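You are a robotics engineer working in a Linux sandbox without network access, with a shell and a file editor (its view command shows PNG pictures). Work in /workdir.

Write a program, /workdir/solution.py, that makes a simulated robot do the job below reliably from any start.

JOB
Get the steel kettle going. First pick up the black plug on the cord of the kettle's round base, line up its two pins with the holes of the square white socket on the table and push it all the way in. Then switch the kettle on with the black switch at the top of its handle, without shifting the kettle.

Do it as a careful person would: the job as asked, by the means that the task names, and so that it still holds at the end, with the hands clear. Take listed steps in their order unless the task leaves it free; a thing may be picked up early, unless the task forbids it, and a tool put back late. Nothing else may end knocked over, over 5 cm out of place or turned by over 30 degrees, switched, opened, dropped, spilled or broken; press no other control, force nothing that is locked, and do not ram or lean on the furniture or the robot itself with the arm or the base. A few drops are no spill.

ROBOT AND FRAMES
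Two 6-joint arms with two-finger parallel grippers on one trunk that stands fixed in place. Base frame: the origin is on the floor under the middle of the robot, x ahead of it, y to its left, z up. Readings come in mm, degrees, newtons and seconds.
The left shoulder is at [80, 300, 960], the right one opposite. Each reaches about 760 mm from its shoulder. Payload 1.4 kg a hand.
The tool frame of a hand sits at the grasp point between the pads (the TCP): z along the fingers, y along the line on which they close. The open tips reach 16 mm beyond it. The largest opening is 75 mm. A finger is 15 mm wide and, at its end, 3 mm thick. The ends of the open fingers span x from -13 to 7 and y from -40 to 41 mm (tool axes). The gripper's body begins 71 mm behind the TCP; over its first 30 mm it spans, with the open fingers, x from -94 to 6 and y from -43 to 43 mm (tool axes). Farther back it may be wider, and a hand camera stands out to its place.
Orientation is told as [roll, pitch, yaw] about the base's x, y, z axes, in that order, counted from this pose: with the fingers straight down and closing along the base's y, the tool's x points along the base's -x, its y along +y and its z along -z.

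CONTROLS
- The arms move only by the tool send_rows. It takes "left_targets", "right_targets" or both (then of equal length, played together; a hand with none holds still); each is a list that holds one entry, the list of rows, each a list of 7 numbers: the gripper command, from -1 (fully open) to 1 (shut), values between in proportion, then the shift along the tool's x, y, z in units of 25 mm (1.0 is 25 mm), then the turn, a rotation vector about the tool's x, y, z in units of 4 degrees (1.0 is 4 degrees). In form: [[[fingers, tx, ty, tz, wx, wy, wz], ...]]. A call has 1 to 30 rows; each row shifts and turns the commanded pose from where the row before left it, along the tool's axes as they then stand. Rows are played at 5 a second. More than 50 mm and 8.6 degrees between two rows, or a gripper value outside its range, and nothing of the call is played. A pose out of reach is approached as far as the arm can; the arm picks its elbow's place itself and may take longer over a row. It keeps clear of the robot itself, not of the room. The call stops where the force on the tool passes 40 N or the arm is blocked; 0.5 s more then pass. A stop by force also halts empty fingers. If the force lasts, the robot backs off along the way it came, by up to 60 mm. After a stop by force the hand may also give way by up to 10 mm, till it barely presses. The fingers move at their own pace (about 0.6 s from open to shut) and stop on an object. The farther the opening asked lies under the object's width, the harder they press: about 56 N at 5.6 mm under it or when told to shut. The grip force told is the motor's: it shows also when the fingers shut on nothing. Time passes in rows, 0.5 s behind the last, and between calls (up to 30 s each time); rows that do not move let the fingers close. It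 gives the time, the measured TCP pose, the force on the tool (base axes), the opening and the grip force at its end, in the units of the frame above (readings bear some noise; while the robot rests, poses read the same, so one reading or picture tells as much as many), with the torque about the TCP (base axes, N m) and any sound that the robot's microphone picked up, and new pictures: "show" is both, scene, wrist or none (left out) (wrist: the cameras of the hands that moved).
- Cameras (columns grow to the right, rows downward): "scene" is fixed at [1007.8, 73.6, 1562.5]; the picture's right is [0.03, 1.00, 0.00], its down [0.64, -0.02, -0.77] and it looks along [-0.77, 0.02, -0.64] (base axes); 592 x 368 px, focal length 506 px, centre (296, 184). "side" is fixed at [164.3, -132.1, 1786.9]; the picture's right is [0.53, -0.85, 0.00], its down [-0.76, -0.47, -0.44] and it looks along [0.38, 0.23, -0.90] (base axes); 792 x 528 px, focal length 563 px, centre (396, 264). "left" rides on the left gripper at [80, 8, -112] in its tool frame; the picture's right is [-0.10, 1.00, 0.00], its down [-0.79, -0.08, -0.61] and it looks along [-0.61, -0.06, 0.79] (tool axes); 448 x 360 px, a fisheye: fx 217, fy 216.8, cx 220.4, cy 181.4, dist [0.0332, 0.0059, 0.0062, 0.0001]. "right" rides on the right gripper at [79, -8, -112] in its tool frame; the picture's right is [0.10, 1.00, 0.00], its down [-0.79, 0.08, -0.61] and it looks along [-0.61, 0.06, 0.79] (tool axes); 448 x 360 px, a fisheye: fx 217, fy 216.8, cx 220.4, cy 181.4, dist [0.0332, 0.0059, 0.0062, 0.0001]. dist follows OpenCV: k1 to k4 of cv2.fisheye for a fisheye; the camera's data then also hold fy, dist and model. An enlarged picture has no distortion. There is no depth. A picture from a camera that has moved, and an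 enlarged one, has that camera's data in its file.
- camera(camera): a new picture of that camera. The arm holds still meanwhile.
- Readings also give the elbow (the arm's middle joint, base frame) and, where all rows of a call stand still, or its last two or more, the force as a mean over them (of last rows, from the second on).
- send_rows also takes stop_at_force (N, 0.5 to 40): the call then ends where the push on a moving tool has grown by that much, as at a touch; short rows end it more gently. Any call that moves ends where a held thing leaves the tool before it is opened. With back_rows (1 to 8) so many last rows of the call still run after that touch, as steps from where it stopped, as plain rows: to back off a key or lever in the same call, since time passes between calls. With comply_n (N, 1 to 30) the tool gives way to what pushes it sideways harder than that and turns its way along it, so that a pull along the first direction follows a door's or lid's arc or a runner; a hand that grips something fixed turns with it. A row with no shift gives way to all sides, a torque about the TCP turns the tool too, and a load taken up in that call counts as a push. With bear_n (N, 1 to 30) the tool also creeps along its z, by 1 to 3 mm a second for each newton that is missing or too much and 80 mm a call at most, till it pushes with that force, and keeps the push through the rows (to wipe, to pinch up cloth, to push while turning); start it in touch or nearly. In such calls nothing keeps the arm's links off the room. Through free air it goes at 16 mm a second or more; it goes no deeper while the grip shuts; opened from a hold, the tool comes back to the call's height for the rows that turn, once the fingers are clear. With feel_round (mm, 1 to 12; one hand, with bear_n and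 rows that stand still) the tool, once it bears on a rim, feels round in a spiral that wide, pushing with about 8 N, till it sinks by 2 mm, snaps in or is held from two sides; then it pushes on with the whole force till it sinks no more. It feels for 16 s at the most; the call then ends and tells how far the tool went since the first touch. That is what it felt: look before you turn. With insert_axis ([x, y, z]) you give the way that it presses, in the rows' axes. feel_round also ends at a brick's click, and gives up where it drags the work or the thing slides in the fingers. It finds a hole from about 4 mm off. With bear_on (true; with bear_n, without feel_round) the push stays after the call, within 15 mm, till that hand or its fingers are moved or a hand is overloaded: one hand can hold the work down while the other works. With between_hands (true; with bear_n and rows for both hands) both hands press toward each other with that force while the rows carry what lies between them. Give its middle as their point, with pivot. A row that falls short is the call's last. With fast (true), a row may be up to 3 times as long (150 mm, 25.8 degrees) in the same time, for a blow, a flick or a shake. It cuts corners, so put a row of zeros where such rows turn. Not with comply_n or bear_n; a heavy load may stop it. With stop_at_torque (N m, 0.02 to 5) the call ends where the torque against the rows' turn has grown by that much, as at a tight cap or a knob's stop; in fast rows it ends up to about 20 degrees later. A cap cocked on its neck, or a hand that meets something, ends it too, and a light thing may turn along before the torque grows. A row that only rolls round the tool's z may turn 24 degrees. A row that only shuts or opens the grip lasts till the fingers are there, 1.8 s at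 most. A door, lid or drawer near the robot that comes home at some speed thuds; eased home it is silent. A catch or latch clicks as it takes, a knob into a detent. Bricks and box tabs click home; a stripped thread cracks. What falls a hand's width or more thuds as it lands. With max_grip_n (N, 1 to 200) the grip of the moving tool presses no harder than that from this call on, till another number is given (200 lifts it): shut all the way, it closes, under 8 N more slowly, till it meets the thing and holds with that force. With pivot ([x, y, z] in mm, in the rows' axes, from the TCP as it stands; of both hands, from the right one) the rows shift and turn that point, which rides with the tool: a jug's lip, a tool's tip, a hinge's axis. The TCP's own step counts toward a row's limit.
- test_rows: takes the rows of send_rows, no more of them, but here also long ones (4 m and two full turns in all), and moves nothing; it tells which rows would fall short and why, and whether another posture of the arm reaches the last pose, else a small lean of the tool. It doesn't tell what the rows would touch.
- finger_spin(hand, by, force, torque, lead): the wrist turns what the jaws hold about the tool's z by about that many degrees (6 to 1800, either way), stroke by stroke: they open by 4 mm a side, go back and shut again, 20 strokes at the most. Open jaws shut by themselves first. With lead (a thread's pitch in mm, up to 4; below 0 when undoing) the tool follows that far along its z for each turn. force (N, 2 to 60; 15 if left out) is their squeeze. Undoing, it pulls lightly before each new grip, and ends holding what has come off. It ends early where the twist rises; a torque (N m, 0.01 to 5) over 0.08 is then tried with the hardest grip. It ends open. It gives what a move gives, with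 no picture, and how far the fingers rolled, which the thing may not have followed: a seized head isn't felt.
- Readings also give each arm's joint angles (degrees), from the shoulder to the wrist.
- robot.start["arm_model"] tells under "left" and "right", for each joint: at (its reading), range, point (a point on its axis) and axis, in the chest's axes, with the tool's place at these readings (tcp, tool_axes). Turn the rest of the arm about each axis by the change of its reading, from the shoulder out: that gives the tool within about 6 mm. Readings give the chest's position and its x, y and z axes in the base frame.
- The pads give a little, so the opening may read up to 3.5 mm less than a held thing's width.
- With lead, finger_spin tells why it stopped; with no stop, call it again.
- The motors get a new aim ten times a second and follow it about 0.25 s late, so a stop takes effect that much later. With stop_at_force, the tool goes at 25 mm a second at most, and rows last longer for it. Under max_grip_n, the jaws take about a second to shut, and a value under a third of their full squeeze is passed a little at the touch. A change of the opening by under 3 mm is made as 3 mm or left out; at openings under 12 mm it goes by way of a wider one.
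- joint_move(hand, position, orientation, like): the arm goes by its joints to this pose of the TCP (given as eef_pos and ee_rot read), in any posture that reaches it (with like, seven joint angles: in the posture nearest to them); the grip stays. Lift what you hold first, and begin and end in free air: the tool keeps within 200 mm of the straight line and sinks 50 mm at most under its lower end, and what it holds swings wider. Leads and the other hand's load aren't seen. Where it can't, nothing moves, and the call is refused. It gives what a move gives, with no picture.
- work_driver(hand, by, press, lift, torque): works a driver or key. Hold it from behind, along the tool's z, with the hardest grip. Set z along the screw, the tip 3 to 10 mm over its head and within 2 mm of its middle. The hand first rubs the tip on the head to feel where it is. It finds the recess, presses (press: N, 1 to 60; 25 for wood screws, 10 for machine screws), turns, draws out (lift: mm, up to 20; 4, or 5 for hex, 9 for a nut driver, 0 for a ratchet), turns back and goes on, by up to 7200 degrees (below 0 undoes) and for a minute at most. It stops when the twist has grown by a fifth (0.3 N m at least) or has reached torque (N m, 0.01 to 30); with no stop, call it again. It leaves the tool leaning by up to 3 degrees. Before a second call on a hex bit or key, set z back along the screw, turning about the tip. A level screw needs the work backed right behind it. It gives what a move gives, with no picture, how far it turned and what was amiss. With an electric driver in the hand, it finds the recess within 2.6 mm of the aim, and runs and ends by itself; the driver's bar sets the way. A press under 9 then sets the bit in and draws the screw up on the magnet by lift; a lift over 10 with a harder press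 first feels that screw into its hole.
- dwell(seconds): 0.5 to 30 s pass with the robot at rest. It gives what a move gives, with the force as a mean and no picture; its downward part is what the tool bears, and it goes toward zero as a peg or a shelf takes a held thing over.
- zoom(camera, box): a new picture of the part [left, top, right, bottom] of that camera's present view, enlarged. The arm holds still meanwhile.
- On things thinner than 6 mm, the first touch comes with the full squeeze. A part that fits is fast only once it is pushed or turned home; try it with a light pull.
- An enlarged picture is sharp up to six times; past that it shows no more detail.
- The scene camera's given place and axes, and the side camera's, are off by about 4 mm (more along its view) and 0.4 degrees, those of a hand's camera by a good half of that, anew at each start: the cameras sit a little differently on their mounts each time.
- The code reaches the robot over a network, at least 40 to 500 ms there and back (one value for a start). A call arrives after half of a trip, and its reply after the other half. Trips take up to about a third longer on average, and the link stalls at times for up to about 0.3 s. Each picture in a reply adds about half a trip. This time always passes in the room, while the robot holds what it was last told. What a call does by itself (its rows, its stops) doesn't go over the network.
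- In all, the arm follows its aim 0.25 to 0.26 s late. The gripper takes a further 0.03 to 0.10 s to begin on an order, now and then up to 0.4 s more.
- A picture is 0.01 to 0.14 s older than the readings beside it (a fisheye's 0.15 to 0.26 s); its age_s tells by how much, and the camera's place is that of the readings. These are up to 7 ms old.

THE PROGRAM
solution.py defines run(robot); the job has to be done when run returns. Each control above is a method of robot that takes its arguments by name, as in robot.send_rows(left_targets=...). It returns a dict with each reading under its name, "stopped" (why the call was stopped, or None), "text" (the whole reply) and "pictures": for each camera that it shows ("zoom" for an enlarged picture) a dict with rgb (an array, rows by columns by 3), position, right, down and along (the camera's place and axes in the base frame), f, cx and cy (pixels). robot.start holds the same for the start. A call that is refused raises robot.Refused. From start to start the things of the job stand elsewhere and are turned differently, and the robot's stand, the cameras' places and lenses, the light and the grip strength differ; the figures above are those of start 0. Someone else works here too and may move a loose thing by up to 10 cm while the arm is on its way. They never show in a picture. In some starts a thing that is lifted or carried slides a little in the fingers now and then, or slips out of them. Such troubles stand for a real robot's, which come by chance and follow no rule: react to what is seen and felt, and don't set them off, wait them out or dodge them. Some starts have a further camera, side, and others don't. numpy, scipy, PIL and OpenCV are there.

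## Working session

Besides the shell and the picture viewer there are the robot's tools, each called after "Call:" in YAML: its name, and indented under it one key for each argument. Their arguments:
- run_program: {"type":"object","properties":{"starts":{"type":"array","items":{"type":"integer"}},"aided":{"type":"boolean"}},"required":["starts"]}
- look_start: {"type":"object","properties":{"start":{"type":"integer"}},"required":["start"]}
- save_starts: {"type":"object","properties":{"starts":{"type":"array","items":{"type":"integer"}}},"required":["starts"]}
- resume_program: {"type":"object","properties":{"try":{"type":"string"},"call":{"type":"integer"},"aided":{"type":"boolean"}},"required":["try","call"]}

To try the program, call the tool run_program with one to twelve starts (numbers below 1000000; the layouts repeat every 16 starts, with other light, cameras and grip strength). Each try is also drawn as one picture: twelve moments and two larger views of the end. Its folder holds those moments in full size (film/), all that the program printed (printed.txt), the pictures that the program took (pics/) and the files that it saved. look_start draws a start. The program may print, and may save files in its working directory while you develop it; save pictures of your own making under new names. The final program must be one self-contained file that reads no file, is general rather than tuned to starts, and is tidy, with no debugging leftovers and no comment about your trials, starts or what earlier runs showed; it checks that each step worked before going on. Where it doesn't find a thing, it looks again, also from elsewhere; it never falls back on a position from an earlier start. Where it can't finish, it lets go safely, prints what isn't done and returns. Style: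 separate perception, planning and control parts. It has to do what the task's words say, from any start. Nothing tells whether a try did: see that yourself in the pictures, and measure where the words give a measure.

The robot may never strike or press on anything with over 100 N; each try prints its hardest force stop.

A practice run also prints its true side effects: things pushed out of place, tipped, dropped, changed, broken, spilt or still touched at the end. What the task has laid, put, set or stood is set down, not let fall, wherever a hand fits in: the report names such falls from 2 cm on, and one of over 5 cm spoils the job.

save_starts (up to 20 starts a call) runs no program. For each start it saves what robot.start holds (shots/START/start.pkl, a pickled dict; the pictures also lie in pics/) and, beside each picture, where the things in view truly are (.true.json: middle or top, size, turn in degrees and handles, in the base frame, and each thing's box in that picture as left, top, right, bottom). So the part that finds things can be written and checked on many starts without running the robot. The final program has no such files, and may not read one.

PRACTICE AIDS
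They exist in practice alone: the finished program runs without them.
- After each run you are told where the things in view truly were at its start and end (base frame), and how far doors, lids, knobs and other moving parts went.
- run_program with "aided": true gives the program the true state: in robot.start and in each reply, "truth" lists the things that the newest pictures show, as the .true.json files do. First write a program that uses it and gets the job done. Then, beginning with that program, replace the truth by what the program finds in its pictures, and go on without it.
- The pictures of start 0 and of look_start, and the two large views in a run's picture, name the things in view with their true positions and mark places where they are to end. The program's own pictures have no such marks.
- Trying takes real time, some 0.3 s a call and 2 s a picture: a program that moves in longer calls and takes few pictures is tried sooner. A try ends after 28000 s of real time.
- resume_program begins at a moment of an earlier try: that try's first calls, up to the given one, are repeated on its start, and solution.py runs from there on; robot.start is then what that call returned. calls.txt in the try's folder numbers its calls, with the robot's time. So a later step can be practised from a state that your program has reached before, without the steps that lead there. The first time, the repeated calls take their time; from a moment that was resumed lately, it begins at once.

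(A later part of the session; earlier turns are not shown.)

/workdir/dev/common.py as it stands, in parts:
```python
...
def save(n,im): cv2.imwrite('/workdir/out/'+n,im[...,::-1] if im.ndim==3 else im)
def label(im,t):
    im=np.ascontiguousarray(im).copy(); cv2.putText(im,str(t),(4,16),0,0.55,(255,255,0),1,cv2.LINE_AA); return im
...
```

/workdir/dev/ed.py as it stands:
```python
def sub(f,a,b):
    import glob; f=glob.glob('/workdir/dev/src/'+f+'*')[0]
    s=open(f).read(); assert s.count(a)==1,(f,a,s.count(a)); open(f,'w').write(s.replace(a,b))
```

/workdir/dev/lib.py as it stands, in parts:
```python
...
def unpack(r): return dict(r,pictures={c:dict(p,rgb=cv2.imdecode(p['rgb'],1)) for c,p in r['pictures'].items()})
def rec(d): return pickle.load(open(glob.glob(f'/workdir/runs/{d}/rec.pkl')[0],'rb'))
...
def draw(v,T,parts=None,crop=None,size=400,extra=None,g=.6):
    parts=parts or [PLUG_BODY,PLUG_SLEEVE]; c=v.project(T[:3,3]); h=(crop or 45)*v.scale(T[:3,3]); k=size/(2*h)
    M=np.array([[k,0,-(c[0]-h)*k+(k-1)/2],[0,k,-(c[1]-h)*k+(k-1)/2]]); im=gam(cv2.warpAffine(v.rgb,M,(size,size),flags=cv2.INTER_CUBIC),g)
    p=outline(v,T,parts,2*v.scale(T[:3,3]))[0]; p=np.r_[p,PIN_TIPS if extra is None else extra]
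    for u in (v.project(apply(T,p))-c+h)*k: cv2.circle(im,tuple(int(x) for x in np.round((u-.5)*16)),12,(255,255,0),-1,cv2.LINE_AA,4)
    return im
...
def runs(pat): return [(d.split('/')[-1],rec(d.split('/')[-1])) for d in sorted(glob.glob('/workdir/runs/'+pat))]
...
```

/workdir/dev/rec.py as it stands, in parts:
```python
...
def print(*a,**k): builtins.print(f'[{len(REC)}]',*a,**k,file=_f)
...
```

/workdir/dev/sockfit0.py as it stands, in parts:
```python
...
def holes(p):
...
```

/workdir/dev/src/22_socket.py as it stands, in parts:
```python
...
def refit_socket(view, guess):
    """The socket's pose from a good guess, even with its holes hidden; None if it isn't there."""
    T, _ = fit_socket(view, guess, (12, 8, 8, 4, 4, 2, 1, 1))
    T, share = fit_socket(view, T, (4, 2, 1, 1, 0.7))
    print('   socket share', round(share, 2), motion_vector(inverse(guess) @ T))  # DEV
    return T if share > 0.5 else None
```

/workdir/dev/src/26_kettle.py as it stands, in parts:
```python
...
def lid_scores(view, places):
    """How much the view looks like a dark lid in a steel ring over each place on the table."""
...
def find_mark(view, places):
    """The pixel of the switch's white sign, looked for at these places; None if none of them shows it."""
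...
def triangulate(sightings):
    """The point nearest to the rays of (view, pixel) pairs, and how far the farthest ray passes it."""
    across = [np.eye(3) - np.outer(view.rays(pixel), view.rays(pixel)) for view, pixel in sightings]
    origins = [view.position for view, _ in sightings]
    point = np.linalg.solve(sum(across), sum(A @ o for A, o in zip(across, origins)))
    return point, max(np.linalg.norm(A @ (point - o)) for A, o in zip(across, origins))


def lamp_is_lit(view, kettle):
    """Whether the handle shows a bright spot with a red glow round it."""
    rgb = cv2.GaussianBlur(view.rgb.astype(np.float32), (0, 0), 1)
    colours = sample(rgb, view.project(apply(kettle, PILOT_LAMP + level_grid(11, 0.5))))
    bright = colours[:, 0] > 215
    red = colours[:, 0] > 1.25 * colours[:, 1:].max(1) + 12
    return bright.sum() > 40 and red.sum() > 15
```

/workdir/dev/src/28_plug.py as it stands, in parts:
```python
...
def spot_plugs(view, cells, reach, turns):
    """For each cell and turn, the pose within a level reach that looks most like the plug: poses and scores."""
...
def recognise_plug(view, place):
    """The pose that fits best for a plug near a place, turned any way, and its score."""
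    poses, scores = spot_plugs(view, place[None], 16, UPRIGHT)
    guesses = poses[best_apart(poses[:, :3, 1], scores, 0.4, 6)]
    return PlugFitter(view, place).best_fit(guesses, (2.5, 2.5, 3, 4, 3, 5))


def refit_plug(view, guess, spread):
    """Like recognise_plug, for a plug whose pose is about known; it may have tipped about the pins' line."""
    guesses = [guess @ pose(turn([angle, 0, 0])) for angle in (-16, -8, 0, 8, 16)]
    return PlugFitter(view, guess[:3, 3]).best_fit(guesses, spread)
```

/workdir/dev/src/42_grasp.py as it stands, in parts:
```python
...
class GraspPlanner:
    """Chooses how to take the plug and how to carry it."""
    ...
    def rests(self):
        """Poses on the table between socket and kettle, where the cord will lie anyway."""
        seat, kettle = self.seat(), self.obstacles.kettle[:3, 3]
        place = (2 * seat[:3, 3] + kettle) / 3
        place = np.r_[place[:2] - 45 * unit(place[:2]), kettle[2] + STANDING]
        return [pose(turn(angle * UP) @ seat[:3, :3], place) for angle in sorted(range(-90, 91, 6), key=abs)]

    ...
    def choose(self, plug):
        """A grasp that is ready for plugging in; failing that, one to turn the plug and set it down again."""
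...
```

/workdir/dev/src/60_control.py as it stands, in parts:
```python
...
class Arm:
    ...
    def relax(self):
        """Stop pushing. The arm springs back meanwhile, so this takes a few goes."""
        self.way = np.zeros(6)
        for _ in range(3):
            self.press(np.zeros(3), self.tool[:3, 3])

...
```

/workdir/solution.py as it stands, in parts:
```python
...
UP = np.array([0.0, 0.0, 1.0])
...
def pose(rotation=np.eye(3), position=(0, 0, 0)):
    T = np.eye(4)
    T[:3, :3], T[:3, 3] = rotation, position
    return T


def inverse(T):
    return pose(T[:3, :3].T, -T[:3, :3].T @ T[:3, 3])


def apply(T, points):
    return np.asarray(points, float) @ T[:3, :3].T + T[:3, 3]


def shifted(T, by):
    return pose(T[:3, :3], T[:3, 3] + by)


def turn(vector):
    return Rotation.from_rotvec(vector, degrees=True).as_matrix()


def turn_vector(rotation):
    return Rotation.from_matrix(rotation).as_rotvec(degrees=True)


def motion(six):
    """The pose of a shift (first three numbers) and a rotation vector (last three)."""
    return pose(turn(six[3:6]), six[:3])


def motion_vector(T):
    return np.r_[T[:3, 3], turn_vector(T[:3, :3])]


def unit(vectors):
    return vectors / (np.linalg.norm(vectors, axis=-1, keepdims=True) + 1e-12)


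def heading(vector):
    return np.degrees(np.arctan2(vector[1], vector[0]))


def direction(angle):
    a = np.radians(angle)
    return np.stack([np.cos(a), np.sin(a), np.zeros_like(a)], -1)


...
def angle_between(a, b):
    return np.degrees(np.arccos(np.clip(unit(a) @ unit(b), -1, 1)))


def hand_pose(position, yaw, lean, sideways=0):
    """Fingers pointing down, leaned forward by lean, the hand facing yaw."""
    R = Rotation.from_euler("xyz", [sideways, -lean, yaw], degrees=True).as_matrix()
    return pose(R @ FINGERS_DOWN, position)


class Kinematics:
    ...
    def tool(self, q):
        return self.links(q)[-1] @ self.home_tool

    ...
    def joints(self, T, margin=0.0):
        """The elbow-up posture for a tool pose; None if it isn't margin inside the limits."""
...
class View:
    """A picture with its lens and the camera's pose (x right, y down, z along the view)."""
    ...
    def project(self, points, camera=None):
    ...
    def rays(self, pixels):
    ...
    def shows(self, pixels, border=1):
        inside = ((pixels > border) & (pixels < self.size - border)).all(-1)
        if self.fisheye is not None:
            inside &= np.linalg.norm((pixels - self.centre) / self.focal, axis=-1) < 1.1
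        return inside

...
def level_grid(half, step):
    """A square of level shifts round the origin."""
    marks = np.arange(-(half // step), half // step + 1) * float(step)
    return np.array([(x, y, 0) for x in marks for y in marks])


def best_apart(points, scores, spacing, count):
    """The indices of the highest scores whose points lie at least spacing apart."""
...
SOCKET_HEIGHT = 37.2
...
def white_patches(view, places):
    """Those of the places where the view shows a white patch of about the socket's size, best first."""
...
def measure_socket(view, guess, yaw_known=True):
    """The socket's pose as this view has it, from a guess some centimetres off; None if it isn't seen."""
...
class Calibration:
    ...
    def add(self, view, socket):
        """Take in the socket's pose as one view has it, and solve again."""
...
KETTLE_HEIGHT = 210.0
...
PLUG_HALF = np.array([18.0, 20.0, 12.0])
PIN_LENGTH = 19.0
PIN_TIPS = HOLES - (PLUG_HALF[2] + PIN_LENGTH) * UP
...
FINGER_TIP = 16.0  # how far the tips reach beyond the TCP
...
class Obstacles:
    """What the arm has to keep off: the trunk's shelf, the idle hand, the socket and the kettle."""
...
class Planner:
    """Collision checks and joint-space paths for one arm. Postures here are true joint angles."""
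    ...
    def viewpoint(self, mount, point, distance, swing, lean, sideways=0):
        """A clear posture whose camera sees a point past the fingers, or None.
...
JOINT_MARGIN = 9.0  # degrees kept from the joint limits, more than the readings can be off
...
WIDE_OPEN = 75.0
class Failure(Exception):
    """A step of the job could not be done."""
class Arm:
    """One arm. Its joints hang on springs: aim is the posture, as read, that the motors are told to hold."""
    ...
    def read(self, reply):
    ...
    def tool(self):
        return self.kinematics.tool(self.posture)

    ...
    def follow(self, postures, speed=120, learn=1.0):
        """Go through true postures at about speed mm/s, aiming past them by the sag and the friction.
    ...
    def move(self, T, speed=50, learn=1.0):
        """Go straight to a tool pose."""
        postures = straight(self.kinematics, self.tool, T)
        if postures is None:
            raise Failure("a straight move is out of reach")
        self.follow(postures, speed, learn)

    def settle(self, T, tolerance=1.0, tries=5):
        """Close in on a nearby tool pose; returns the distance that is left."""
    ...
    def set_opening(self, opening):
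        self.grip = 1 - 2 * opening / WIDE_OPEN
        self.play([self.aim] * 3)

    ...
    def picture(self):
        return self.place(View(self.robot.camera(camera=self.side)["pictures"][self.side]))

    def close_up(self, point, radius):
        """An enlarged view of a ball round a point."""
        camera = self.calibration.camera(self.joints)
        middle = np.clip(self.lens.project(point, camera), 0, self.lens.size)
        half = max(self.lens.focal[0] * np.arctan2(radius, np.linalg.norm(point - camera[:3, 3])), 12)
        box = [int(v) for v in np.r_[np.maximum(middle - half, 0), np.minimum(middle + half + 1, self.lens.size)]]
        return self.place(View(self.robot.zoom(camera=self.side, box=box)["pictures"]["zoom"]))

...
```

```bash
cd /workdir/dev && python - <<'E'
from ed import sub
sub('60','''            reply = getattr(self.robot, control)(**arguments)
''','''            return getattr(self.robot, control)(**arguments)
''')
sub('60','''from None
        self.read(reply)
        return reply
''','''from None
''')
sub('60','''[rows]})
            self.aim = part[-1]''','''[rows]})
            self.read(reply)
            self.aim = part[-1]''')
E
cat > src/70_scout.py <<'E'


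# ======================================================================================
# The job
# ======================================================================================

LOOKOUT_HEIGHT = 1030.0  # of the TCP while the table is still unknown
LOOKOUT_FLOOR = 965.0
WORK_HEIGHT = 760.0  # only a first guess; the holes' spacing gives the socket's real height

# Stances of the camera: distance, swing, lean and sideways lean.
FAR_STANCES = [(440, 0, 30), (470, 0, 40), (450, 25, 30), (450, -25, 30), (460, 0, 30, 20), (460, 0, 30, -20)]
NEAR_STANCES = [(220, 0, 30), (220, 0, 45), (220, 40, 35), (220, -40, 35), (220, 0, 35, 25), (220, 0, 35, -25)]
KETTLE_STANCES = [(260, 0, 25), (260, -35, 28), (260, 35, 28), (300, 15, 40), (300, -15, 15)]
SEARCH_STANCES = [(330, 0, 10), (330, 0, 20), (330, 40, 15), (400, 0, 20), (400, 40, 20), (400, 0, 30)]


class Scout:
    """Carries the hand camera about to find and measure the socket, the kettle and the plug."""

    def __init__(self, arm, planner):
        self.arm, self.planner, self.things = arm, planner, planner.obstacles
        self.foot = arm.kinematics.points[0] * (1, 1, 0)

    def go(self, posture):
        """Move to a posture by a clear path; False if there is none."""
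        path = None if posture is None else self.planner.path(self.arm.posture, posture, self.arm.opening)
        if path is not None:
            self.arm.follow(path[1:], 150)
        elif posture is not None: print('no path', posture)  # DEV
        return path is not None

    def rise(self):
        """Lift the hand from its starting pose, leaning it as it nears the top of its reach."""
        start = self.arm.tool
        self.arm.move(shifted(start, 22 * UP), 40)
        self.arm.move(hand_pose(start[:3, 3] + 70 * UP, 0, 12), 60)
        self.arm.move(hand_pose(np.r_[start[:2, 3], LOOKOUT_HEIGHT - 10], 0, 25), 100)

    def panorama(self, height):
        """Wide views from high up, each with the places at a height that it shows within reach."""
        self.planner.floor = LOOKOUT_FLOOR
        around = level_grid(700, 8)
        places = self.foot + height * UP + around[(around[:, 0] > 90) & (np.linalg.norm(around, axis=1) < 700)]
        for (reach, lean), yaw in itertools.product(((290, 30), (350, 24), (250, 38)), (0, -35, -65, 35, 70)):
            T = hand_pose(self.foot + reach * direction(yaw) + LOOKOUT_HEIGHT * UP, yaw, lean)
            if self.go(self.arm.kinematics.joints(T, JOINT_MARGIN)):
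                view = self.arm.picture()
                yield view, places[view.shows(view.project(places), 8)]

    def close_ups(self, point, radius, stances):
        """Enlarged views of a point from those of the stances that the arm can take."""
        for stance in stances:
            if self.go(self.planner.viewpoint(self.arm.calibration.mount, point, *stance)):
                yield self.arm.close_up(point, radius)

    # ---- The socket

    def find_socket(self):
        TAG[0] = 'survey'  # DEV
        for wide, places in self.panorama(WORK_HEIGHT):
            for place in white_patches(wide, places):
                view = self.arm.close_up(place, 100)
                socket = measure_socket(view, pose(position=place), yaw_known=False)
                if socket is not None:
                    self.arm.calibration.add(view, socket)
                    return
        raise Failure("the socket was not found")

    def calibrate(self, stances):
        TAG[0] = 'calib'  # DEV
        calibration = self.arm.calibration
        for view in self.close_ups(calibration.socket[:3, 3] - 10 * UP, 90, stances):
            socket = measure_socket(view, calibration.socket)
            if socket is not None:
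                calibration.add(view, socket)
        self.things.socket = calibration.socket
        print('calibrated', len(calibration.sightings), calibration.offsets, calibration.socket[:3, 3]); EXTRA.update(offsets=calibration.offsets, mount=calibration.mount, S=calibration.socket)  # DEV

    # ---- The kettle

    def find_kettle(self):
        """Measure the kettle where it was last seen, or else search the table for it."""
        TAG[0] = 'kettle'  # DEV
        table = self.things.socket[2, 3] - SOCKET_HEIGHT
        last = [] if self.things.kettle is None else [np.r_[self.things.kettle[:2, 3], table]]
        spotted = (places[lid_scores(view, places).argmax()] for view, places in self.panorama(table))
        for place in itertools.chain(last, spotted):
            kettle = self.measure_kettle(place)
            if kettle is not None:
                self.things.kettle, self.planner.floor = kettle, table + 75
                return
        raise Failure("the kettle was not found")

    def measure_kettle(self, place):
        """The pose of the kettle near a place, from its lid and the sign on its switch; None if it isn't there."""
        around = level_grid(114, 1)
        around = around[np.abs(np.linalg.norm(around, axis=1) - SWITCH_MARK[0]) < 14] + SWITCH_MARK[2] * UP
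        places, lids, sightings = place + level_grid(40, 2), [], []
        for view in self.close_ups(place + KETTLE_HEIGHT * UP, 140, KETTLE_STANCES):
            scores = lid_scores(view, places)
            lid = places[scores.argmax()]
            pixel = find_mark(view, lid + around) if scores.max() > 0.12 else None
            print('   lid', round(scores.max(), 2), lid, pixel)  # DEV
            if pixel is not None:
                lids.append(lid)
                sightings.append((view, pixel))
            for three in itertools.combinations(sightings, 3):
                mark, miss = triangulate(three)
                print('   mark', mark, miss)  # DEV
                if miss < 4:
                    rotation = turn(heading(mark - np.median(lids, axis=0)) * UP)
                    return pose(rotation, mark - rotation @ SWITCH_MARK)
        return None

    # ---- The plug

    def find_plug(self, last):
        """Measure the plug where it was last seen (if it was), or else search the table for it."""
        TAG[0] = 'plug'  # DEV
        for place in itertools.chain([] if last is None else [last], self.spot_plug(last)):
            plug = self.measure_plug(place)
            if plug is not None:
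                return plug
        raise Failure("the plug was not found")

    def spot_plug(self, last):
        """Places that look like the plug, tile by tile over the table within the cord's reach."""
        socket, kettle = self.things.socket[:3, 3], self.things.kettle[:3, 3]
        first = 0.42 * (socket + kettle) if last is None else last
        first = np.r_[first[:2], socket[2] - SOCKET_HEIGHT + STANDING]
        for tile in first + np.array(sorted(level_grid(700, 140), key=np.linalg.norm)):
            if np.linalg.norm(tile - kettle) > 520:
                continue
            TAG[0] = 'tile'  # DEV
            for view in itertools.islice(self.close_ups(tile, 125, SEARCH_STANCES), 1):
                poses, scores = spot_plugs(view, tile + level_grid(100, 50), 24, UPRIGHT)
                for place in poses[best_apart(poses[:, :3, 3], scores, 30, 3), :3, 3]:
                    plug, score = recognise_plug(self.arm.close_up(place, 60), place)
                    print('   tile', tile, 'candidate', place, round(score, 2))  # DEV
                    if score > GOOD_FIT:
                        TAG[0] = 'plug'  # DEV
                        yield plug[:3, 3]

    def measure_plug(self, place):
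        """The pose of the plug near a place, once two views agree on it; None if none do."""
        found = []
        for swing in (0, 45, -45, 85, -85):
            stances = [(220, swing, 15), (240, swing, 25), (300, swing, 15), (380, swing, 20)]
            for view in itertools.islice(self.close_ups(place, 60, stances), 1):
                plug, score = recognise_plug(view, place)
                show('plug', view, plug, score)  # DEV
                if score < GOOD_FIT:
                    continue
                for other in found:
                    apart = motion_vector(inverse(other) @ plug)
                    if np.linalg.norm(apart[:3]) < 12 and np.linalg.norm(apart[3:]) < 12:
                        return other @ motion(apart / 2)
                found.append(plug)
        return None
E
cat > src/72_plugger.py <<'E'


FREE_SPREAD = (3, 3, 3, 5, 3, 4)  # how far a plug on the table may be from its last measure
HELD_SPREAD = (1.5, 3, 3, 5, 0.6, 0.6)  # the pads leave a held plug less freedom
PIN_END = PIN_TIPS.mean(0)
HOVER = 3.5  # the pins' height over the socket while they are lined up
SEATED = 2.0  # a plug that seems to stand less proud than this is right in
PECKS = [(0, 0), (0, 0), (0, 1.8), (0, -1.8), (1.2, 0), (-1.2, 0), (0, 3.5), (0, -3.5), (0, 0)]


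class Plugger:
    """Picks the plug up and pushes it into the socket."""

    def __init__(self, arm, scout):
        self.arm, self.scout, self.things = arm, scout, scout.things
        self.grasps = GraspPlanner(scout.planner)
        self.hold = None  # the tool's pose in the plug's frame while the plug is held
        self.last = None  # where the plug last was

    def plug_in(self):
        for _ in range(10):
            plug = self.scout.find_plug(self.last)
            self.last = plug[:3, 3]
            try:
                if self.handle(plug):
                    return
            except Failure as failure:
                print(f"Trying again: {failure}.")
                self.let_go()
        raise Failure("the plug did not go in")

    def handle(self, plug):
        """Take the plug one step further; True once it is right in."""
        grasp = self.grasps.choose(plug)
        if grasp is None:
            raise Failure("the plug lies where the hand can't take it")
        print('grasp', grasp.ready, 'lean', angle_between(grasp.hold[:3, 2], -UP), 'goal c', heading(-grasp.goal[:3, 1]))  # DEV
        self.take(plug, grasp.hold)
        self.carry(grasp.goal)
        if not grasp.ready:
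            self.set_down(grasp.goal)
            return False
        self.find_holes()
        self.push_home()
        plug = self.held
        self.release()
        TAG[0] = 'free'  # DEV
        return self.sight(plug, FREE_SPREAD)[1][2, 3] < SEATED

    # ---- Taking, carrying and letting go

    @property
    def held(self):
        return self.arm.tool @ inverse(self.hold)

    def refit(self, guess, spread, view=None):
        view = view or self.arm.close_up(guess[:3, 3], 50)
        plug, score = refit_plug(view, guess, spread)
        show('refit', view, plug, score, guess)  # DEV
        if score < GOOD_FIT:
            raise Failure("the plug isn't where it should be")
        return plug

    def take(self, plug, hold):
        TAG[0] = 'take'  # DEV
        arm = self.arm
        arm.set_opening(GRASP_OPENING)
        above = shifted(plug @ hold, APPROACH * UP)
        if not self.scout.go(arm.kinematics.joints(above)):
            raise Failure("there is no way to the plug")
        arm.settle(above, 3)
        for height in (20, 0):
            plug = self.refit(plug, FREE_SPREAD)
            arm.move(shifted(plug @ hold, height * UP), 40, learn=0.5)
        for _ in range(3):
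            plug = self.refit(plug, FREE_SPREAD)
            if np.linalg.norm(apply(arm.tool, PAD) - plug[:3, 3]) < 2:
                break
            arm.settle(plug @ hold, 1.5, tries=2)
        arm.set_opening(0)
        self.hold = inverse(plug) @ arm.tool
        self.check_grip()
        self.hold = inverse(self.refit(plug, FREE_SPREAD)) @ arm.tool
        print('held', arm.opening, motion_vector(hold @ inverse(self.hold)))  # DEV

    def gripping(self):
        return self.hold is not None and abs(self.arm.opening - 2 * PLUG_HALF[0]) < 3.5

    def check_grip(self):
        if not self.gripping():
            raise Failure("the fingers don't have the plug")

    def carry(self, goal):
        TAG[0] = 'carry'  # DEV
        postures, room = self.grasps.carry(self.arm.tool, self.hold, goal)
        if room < -5:
            raise Failure("there is no room to carry the plug")
        self.arm.follow(postures, 60)
        self.check_grip()
        self.hold = inverse(self.refit(self.held, HELD_SPREAD)) @ self.arm.tool
        print('carried', self.arm.force)  # DEV

    def set_down(self, rest):
        TAG[0] = 'down'  # DEV
        self.arm.move(shifted(rest, 12 * UP) @ self.hold, 40)
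        self.arm.move(shifted(rest, 2 * UP) @ self.hold, 20, learn=0)
        self.arm.press(-3 * UP, self.held[:3, 3])
        self.arm.relax()
        self.release()

    def release(self):
        if self.hold is not None:
            self.last, self.hold = self.held[:3, 3], None
        self.arm.set_opening(GRASP_OPENING)
        self.arm.move(shifted(self.arm.tool, APPROACH * UP), 40)

    def let_go(self):
        """Free the hand after a mishap; a plug that is still held is set down first."""
        TAG[0] = 'letgo'  # DEV
        self.arm.relax()
        if self.gripping():
            for rest in self.grasps.rests():
                postures, room = self.grasps.carry(self.arm.tool, self.hold, rest)
                if room > -5:
                    self.arm.follow(postures, 60)
                    return self.set_down(rest)
        self.release()

    # ---- Plugging in

    def sight(self, guess, spread):
        """Measure plug and socket in one picture: the plug's pose, and that pose in the frame of its seat."""
        socket = self.things.socket
        view = self.arm.close_up(socket[:3, 3] + 15 * UP, 75)
        seen = refit_socket(view, socket)
        if seen is None:
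            raise Failure("the socket isn't where it should be")
        plug = self.refit(guess, spread, view)
        seat = seen @ inverse(socket) @ self.grasps.seat()
        print('   sight', motion_vector(inverse(seat) @ plug), 'tips', apply(inverse(seat) @ plug, PIN_END) + 12 * UP, 'F', self.arm.force)  # DEV
        return plug, inverse(seat) @ plug

    def offset(self):
        """The held plug's pose in the frame of its seat; also notes how it now sits in the fingers."""
        self.check_grip()
        plug, offset = self.sight(self.held, HELD_SPREAD)
        self.hold = inverse(plug) @ self.arm.tool
        return offset

    def tool_for(self, offset, wanted):
        """The tool pose that takes the plug from its present offset to an upright one at a wanted place."""
        return self.held @ inverse(offset) @ pose(position=wanted) @ self.hold

    def line_up(self, spot):
        """Bring the upright plug's pins just over a spot of the socket's face."""
        wanted = np.r_[spot, PIN_LENGTH + HOVER]
        for attempt in range(8):
            offset = self.offset()
            miss = apply(offset, PIN_END) - PIN_END - wanted
            askew = np.linalg.norm(turn_vector(offset[:3, :3]))
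            if np.hypot(*miss[:2]) < 0.8 + 0.15 * attempt and abs(miss[2]) < 2.5 and askew < 1.5:
                break
            self.arm.move(self.tool_for(offset, wanted), 25, learn=0.5)
        return self.tool_for(offset, np.r_[spot, PIN_LENGTH - 1]) if attempt < 7 else None

    def find_holes(self):
        """Touch the socket lightly with the pins, in slightly different spots, till they sink into the holes."""
        TAG[0] = 'peck'  # DEV
        arm = self.arm
        arm.move(shifted(self.grasps.seat(), (PIN_LENGTH + 12) * UP) @ self.hold, 30)
        for spot in PECKS:
            touch = self.line_up(spot)
            if touch is None:
                continue
            hover = arm.tool
            arm.move(touch, 12, learn=0)
            arm.press(-4 * UP, self.held[:3, 3])
            print('peck', spot)  # DEV
            if self.offset()[2, 3] < PIN_LENGTH - 3:
                return
            arm.move(hover, 25, learn=0)
        raise Failure("the pins don't find the holes")

    def push_home(self):
        """Push harder and harder, keeping the plug upright, till it snaps in."""
        TAG[0] = 'push'  # DEV
        arm = self.arm
        arm.sounds = ""
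        for force in (6, 9, 12, 16, 20, 24, 28, 31, 33):
            offset = self.offset()
            if offset[2, 3] < SEATED and "snap" in arm.sounds:
                break
            entry = pose(position=(offset[2, 3] + PLUG_HALF[2]) * -UP)
            upright = self.held @ entry @ pose(offset[:3, :3].T) @ inverse(entry)
            arm.press(-force * UP, self.held[:3, 3], upright @ self.hold)
            print('push', force, arm.sounds)  # DEV
        arm.relax()
E
cat > src/74_switch.py <<'E'


SHUT_TIP = np.array([2.0, 0, FINGER_TIP])  # what touches first when the shut fingers lean forward


class Switcher:
    """Presses the kettle's switch down with the shut fingers."""

    def __init__(self, arm, scout):
        self.arm, self.scout, self.things = arm, scout, scout.things

    def switch_on(self):
        for _ in range(4):
            self.arm.set_opening(WIDE_OPEN)
            self.scout.find_kettle()
            try:
                self.press()
            except Failure as failure:
                print(f"Trying again: {failure}.")
            self.arm.relax()
            self.arm.move(shifted(self.arm.tool, 35 * UP), 40)
            self.arm.set_opening(WIDE_OPEN)
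            if self.lamp_lit():
                return
        raise Failure("the kettle's lamp does not light up")

    def lamp_lit(self):
        TAG[0] = 'lamp'  # DEV
        kettle = self.things.kettle
        views = self.scout.close_ups(apply(kettle, PILOT_LAMP), 70, KETTLE_STANCES[:3])
        return any(lamp_is_lit(view, kettle) for view in views)

    def press(self):
        TAG[0] = 'switch'  # DEV
        arm, kettle = self.arm, self.things.kettle
        touch = hand_pose(apply(kettle, SWITCH_MARK + (5, 0, 0)), heading(kettle[:3, 0]) + 20, 25) @ pose(position=-SHUT_TIP)
        if not self.scout.go(arm.kinematics.joints(shifted(touch, 40 * UP))):
            raise Failure("there is no way to the switch")
        arm.set_opening(0)
        mark = apply(kettle, SWITCH_MARK)
        for height in (20, 10, 6):
            view = arm.close_up(mark, 50)
            pixel = find_mark(view, mark + level_grid(12, 0.5))
            if pixel is None:
                raise Failure("the switch isn't where it should be")
            ray = view.rays(pixel)
            shift = view.position + ray * (ray @ (mark - view.position)) - mark
            print('   mark shift', shift)  # DEV
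            mark, touch = mark + shift, shifted(touch, shift)
            arm.settle(shifted(touch, height * UP), 1.5)
        arm.move(touch, 12, learn=0)
        way = -unit(UP + 0.15 * kettle[:3, 0])
        for force in (2, 2, 3, 4, 5, 7, 9, 11, 14, 17, 20, 24, 28):
            arm.press(force * way, apply(arm.tool, SHUT_TIP))
            view = arm.close_up(mark, 60)
            print('press', force, arm.tool[:3, 3] - touch[:3, 3], arm.force, truth('kettle switch'))  # DEV
            if lamp_is_lit(view, kettle) or touch[2, 3] - arm.tool[2, 3] > SWITCH_TRAVEL + 4 + 0.5 * force:
                return


def run(robot):
    arm = Arm(robot, "left")
    scout = Scout(arm, Planner(arm.kinematics, Obstacles(robot.start["right_eef_pos"])))
    undone = "the plug is not in the socket and the kettle is not switched on"
    try:
        scout.rise()
        scout.find_socket()
        scout.calibrate(FAR_STANCES)
        scout.find_kettle()
        scout.calibrate(NEAR_STANCES)
        scout.find_kettle()
        Plugger(arm, scout).plug_in()
        undone = "the plug is in, but the kettle is not switched on"
        Switcher(arm, scout).switch_on()
        print("The plug is in and the kettle's lamp is lit.")
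    except Failure as failure:
        print(f"Not done: {undone} ({failure}).")
E
cat >> rec.py <<'E'
def truth(name):
    for c in REC[::-1]:
        if c.get('r',{}).get('pictures'):
            for t in c['r'].get('truth') or []:
                if t['name']==name: return {k:t[k] for k in ('centre','yaw','tilt','now') if k in t}
            return ''
def show(tag,view,T,score,guess=None):
    EXTRA.setdefault('fits',[]).append((len(REC)-1,TAG[0],inverse(view.pose)@T,score,view.pose))
    e=Rotation.from_matrix(T[:3,:3]).as_euler('xyz',degrees=True)
    print('  ',tag,round(score,2),T[:3,3],e,'' if guess is None else motion_vector(inverse(guess)@T).round(1),truth('kettle base plug') or '')
E
cat > build.sh <<'E'
#!/bin/bash
cd /workdir/dev
if [ "$1" = final ]; then cat src/*.py | grep -v '# DEV$' > ../solution.py; else cat src/*.py $1 rec.py > ../solution.py; fi
python -m py_compile ../solution.py && wc -l ../solution.py; rm -rf ../__pycache__
E
cat > fits.py <<'E'
import sys
from lib import *
ims=[]
for d,R in runs(sys.argv[1]):
    lo,hi=(int(sys.argv[3]),int(sys.argv[4])) if len(sys.argv)>3 else (0,1e9)
    for i,tag,T,sc,cam in R['extra'].get('fits',[]):
        if (len(sys.argv)<3 or sys.argv[2]=='all' or tag in sys.argv[2].split(',')) and lo<=i<=hi:
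            v=View(unpack(R['calls'][i]['r'])['pictures']['zoom']); v.pose=cam
            ims.append(label(draw(v,cam@T,size=200),f'{d[9:]} {i} {tag} {sc:.2f}'))
print(len(ims)); save('a.png',tile(ims[:48],8))
E
chmod +x build.sh; ./build.sh
```

```text
1516 ../solution.py
```

Call:
run_program:
  starts: [7,5]
  aided: true

```text
start 7: the program ran to its end; ended at 346 s after 231 calls; force stops 0; side effects: none; picture: runs/014_start7/film.png
truly, at the start (base frame, mm): kettle base plug middle [415.0, 187.0, 741.0], turned -131.0 degrees; socket middle [467.0, -42.0, 746.0], turned -135.0 degrees; kettle switch middle [508.0, 270.0, 922.0], turned to -0.0 degrees (shut 0.0, open 12.0); kettle lid middle [440.0, 338.0, 923.0], turned to -0.0 degrees (shut 0.0, open 85.0); steel kettle middle [454.0, 324.0, 831.0], turned -45.0 degrees; teaspoon middle [253.0, 284.0, 727.0], turned -129.0 degrees; kettle base middle [438.0, 339.0, 733.0], turned -135.0 degrees; kettle base cord middle [405.0, 190.0, 729.0]; sponge middle [202.0, 159.0, 736.0]; small purple bottle cap middle [499.0, 506.0, 786.0], turned -135.0 degrees; small purple bottle middle [499.0, 506.0, 755.0], turned -135.0 degrees; small blue stapler arm middle [633.0, 273.0, 741.0], turned to -0.0 degrees (shut 0.0, open 13.0); small blue stapler middle [633.0, 272.0, 730.0], turned -100.0 degrees; sugar box lid middle [598.0, 81.0, 786.0], turned -127.0 degrees; sugar box middle [598.0, 81.0, 754.0], turned -127.0 degrees; black mesh pen cup middle [711.0, 194.0, 769.0], turned -135.0 degrees
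truly, at the end (base frame, mm): kettle base plug middle [467.0, -43.0, 760.0], turned -135.0 degrees; socket middle [467.0, -42.0, 746.0], turned -135.0 degrees; kettle switch middle [507.0, 271.0, 917.0], turned to 12.0 degrees (shut 0.0, open 12.0); kettle lid middle [441.0, 338.0, 923.0], turned to -0.0 degrees (shut 0.0, open 85.0); steel kettle middle [454.0, 323.0, 831.0], turned -45.0 degrees; kettle base middle [438.0, 339.0, 733.0], turned -135.0 degrees; small purple bottle cap middle [499.0, 506.0, 786.0], turned -135.0 degrees; small blue stapler arm middle [633.0, 273.0, 741.0], turned to -0.0 degrees (shut 0.0, open 13.0); small purple bottle middle [499.0, 506.0, 755.0], turned -135.0 degrees; sugar box lid middle [598.0, 81.0, 786.0], turned -127.0 degrees; kettle base cord middle [422.0, 106.0, 733.0]; small blue stapler middle [633.0, 272.0, 730.0], turned -100.0 degrees; teaspoon middle [253.0, 284.0, 727.0], turned -129.0 degrees; sugar box middle [598.0, 81.0, 754.0], turned -127.0 degrees; black mesh pen cup middle [711.0, 194.0, 769.0], turned -135.0 degrees; small pink-lidded box lid middle [735.0, 368.0, 761.0], turned -163.0 degrees
truly, parts that move: kettle switch turns from 0 (shut) to 12 (open) degrees: -0 at the start, -0 to 12 on the way, 12 at the end; kettle lid turns from 0 (shut) to 85 (open) degrees: -0 at the start, -0 to -0 on the way, -0 at the end; small blue stapler arm turns from 0 (shut) to 13 (open) degrees: -0 at the start, -0 to -0 on the way, -0 at the end

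start 5: the program ran to its end; ended at 156 s after 109 calls; force stops 1, the hardest at 40 N; side effects: kettle base plug is still touched; picture: runs/014_start5/film.png
truly, at the start (base frame, mm): kettle base plug middle [391.0, 183.0, 741.0], turned 101.0 degrees; socket middle [537.0, -42.0, 746.0], turned -135.0 degrees; kettle switch middle [578.0, 270.0, 922.0], turned to -0.0 degrees (shut 0.0, open 12.0); teaspoon middle [324.0, 284.0, 727.0], turned -129.0 degrees; sponge middle [272.0, 159.0, 736.0]; kettle lid middle [511.0, 338.0, 923.0], turned to -0.0 degrees (shut 0.0, open 85.0); steel kettle middle [524.0, 324.0, 831.0], turned -45.0 degrees; kettle base middle [509.0, 339.0, 733.0], turned -135.0 degrees; kettle base cord middle [483.0, 181.0, 734.0]; small purple bottle cap middle [569.0, 506.0, 786.0], turned -135.0 degrees; small purple bottle middle [569.0, 506.0, 755.0], turned -135.0 degrees; small blue stapler arm middle [704.0, 273.0, 741.0], turned to -0.0 degrees (shut 0.0, open 13.0); small blue stapler middle [704.0, 272.0, 730.0], turned -100.0 degrees; sugar box lid middle [668.0, 81.0, 786.0], turned -127.0 degrees; sugar box middle [668.0, 81.0, 754.0], turned -127.0 degrees
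truly, at the end (base frame, mm): kettle base plug middle [537.0, -42.0, 761.0], turned -135.0 degrees; socket middle [537.0, -42.0, 746.0], turned -135.0 degrees; kettle switch middle [579.0, 270.0, 922.0], turned to -0.0 degrees (shut 0.0, open 12.0); kettle base cord middle [511.0, 116.0, 740.0]; sugar box lid middle [668.0, 81.0, 786.0], turned -127.0 degrees; sugar box middle [668.0, 81.0, 754.0], turned -127.0 degrees; sponge middle [272.0, 159.0, 736.0]; black mesh pen cup middle [781.0, 194.0, 769.0], turned -135.0 degrees; small blue stapler arm middle [704.0, 273.0, 741.0], turned to -0.0 degrees (shut 0.0, open 13.0); small blue stapler middle [704.0, 272.0, 730.0], turned -100.0 degrees; steel kettle middle [525.0, 324.0, 831.0], turned -45.0 degrees; kettle base middle [509.0, 339.0, 733.0], turned -135.0 degrees; teaspoon middle [324.0, 284.0, 727.0], turned -129.0 degrees; kettle lid middle [511.0, 338.0, 923.0], turned to -0.0 degrees (shut 0.0, open 85.0)
truly, parts that move: kettle switch turns from 0 (shut) to 12 (open) degrees: -0 at the start, -0 to -0 on the way, -0 at the end; kettle lid turns from 0 (shut) to 85 (open) degrees: -0 at the start, -0 to -0 on the way, -0 at the end; small blue stapler arm turns from 0 (shut) to 13 (open) degrees: -0 at the start, -0 to -0 on the way, -0 at the end
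```

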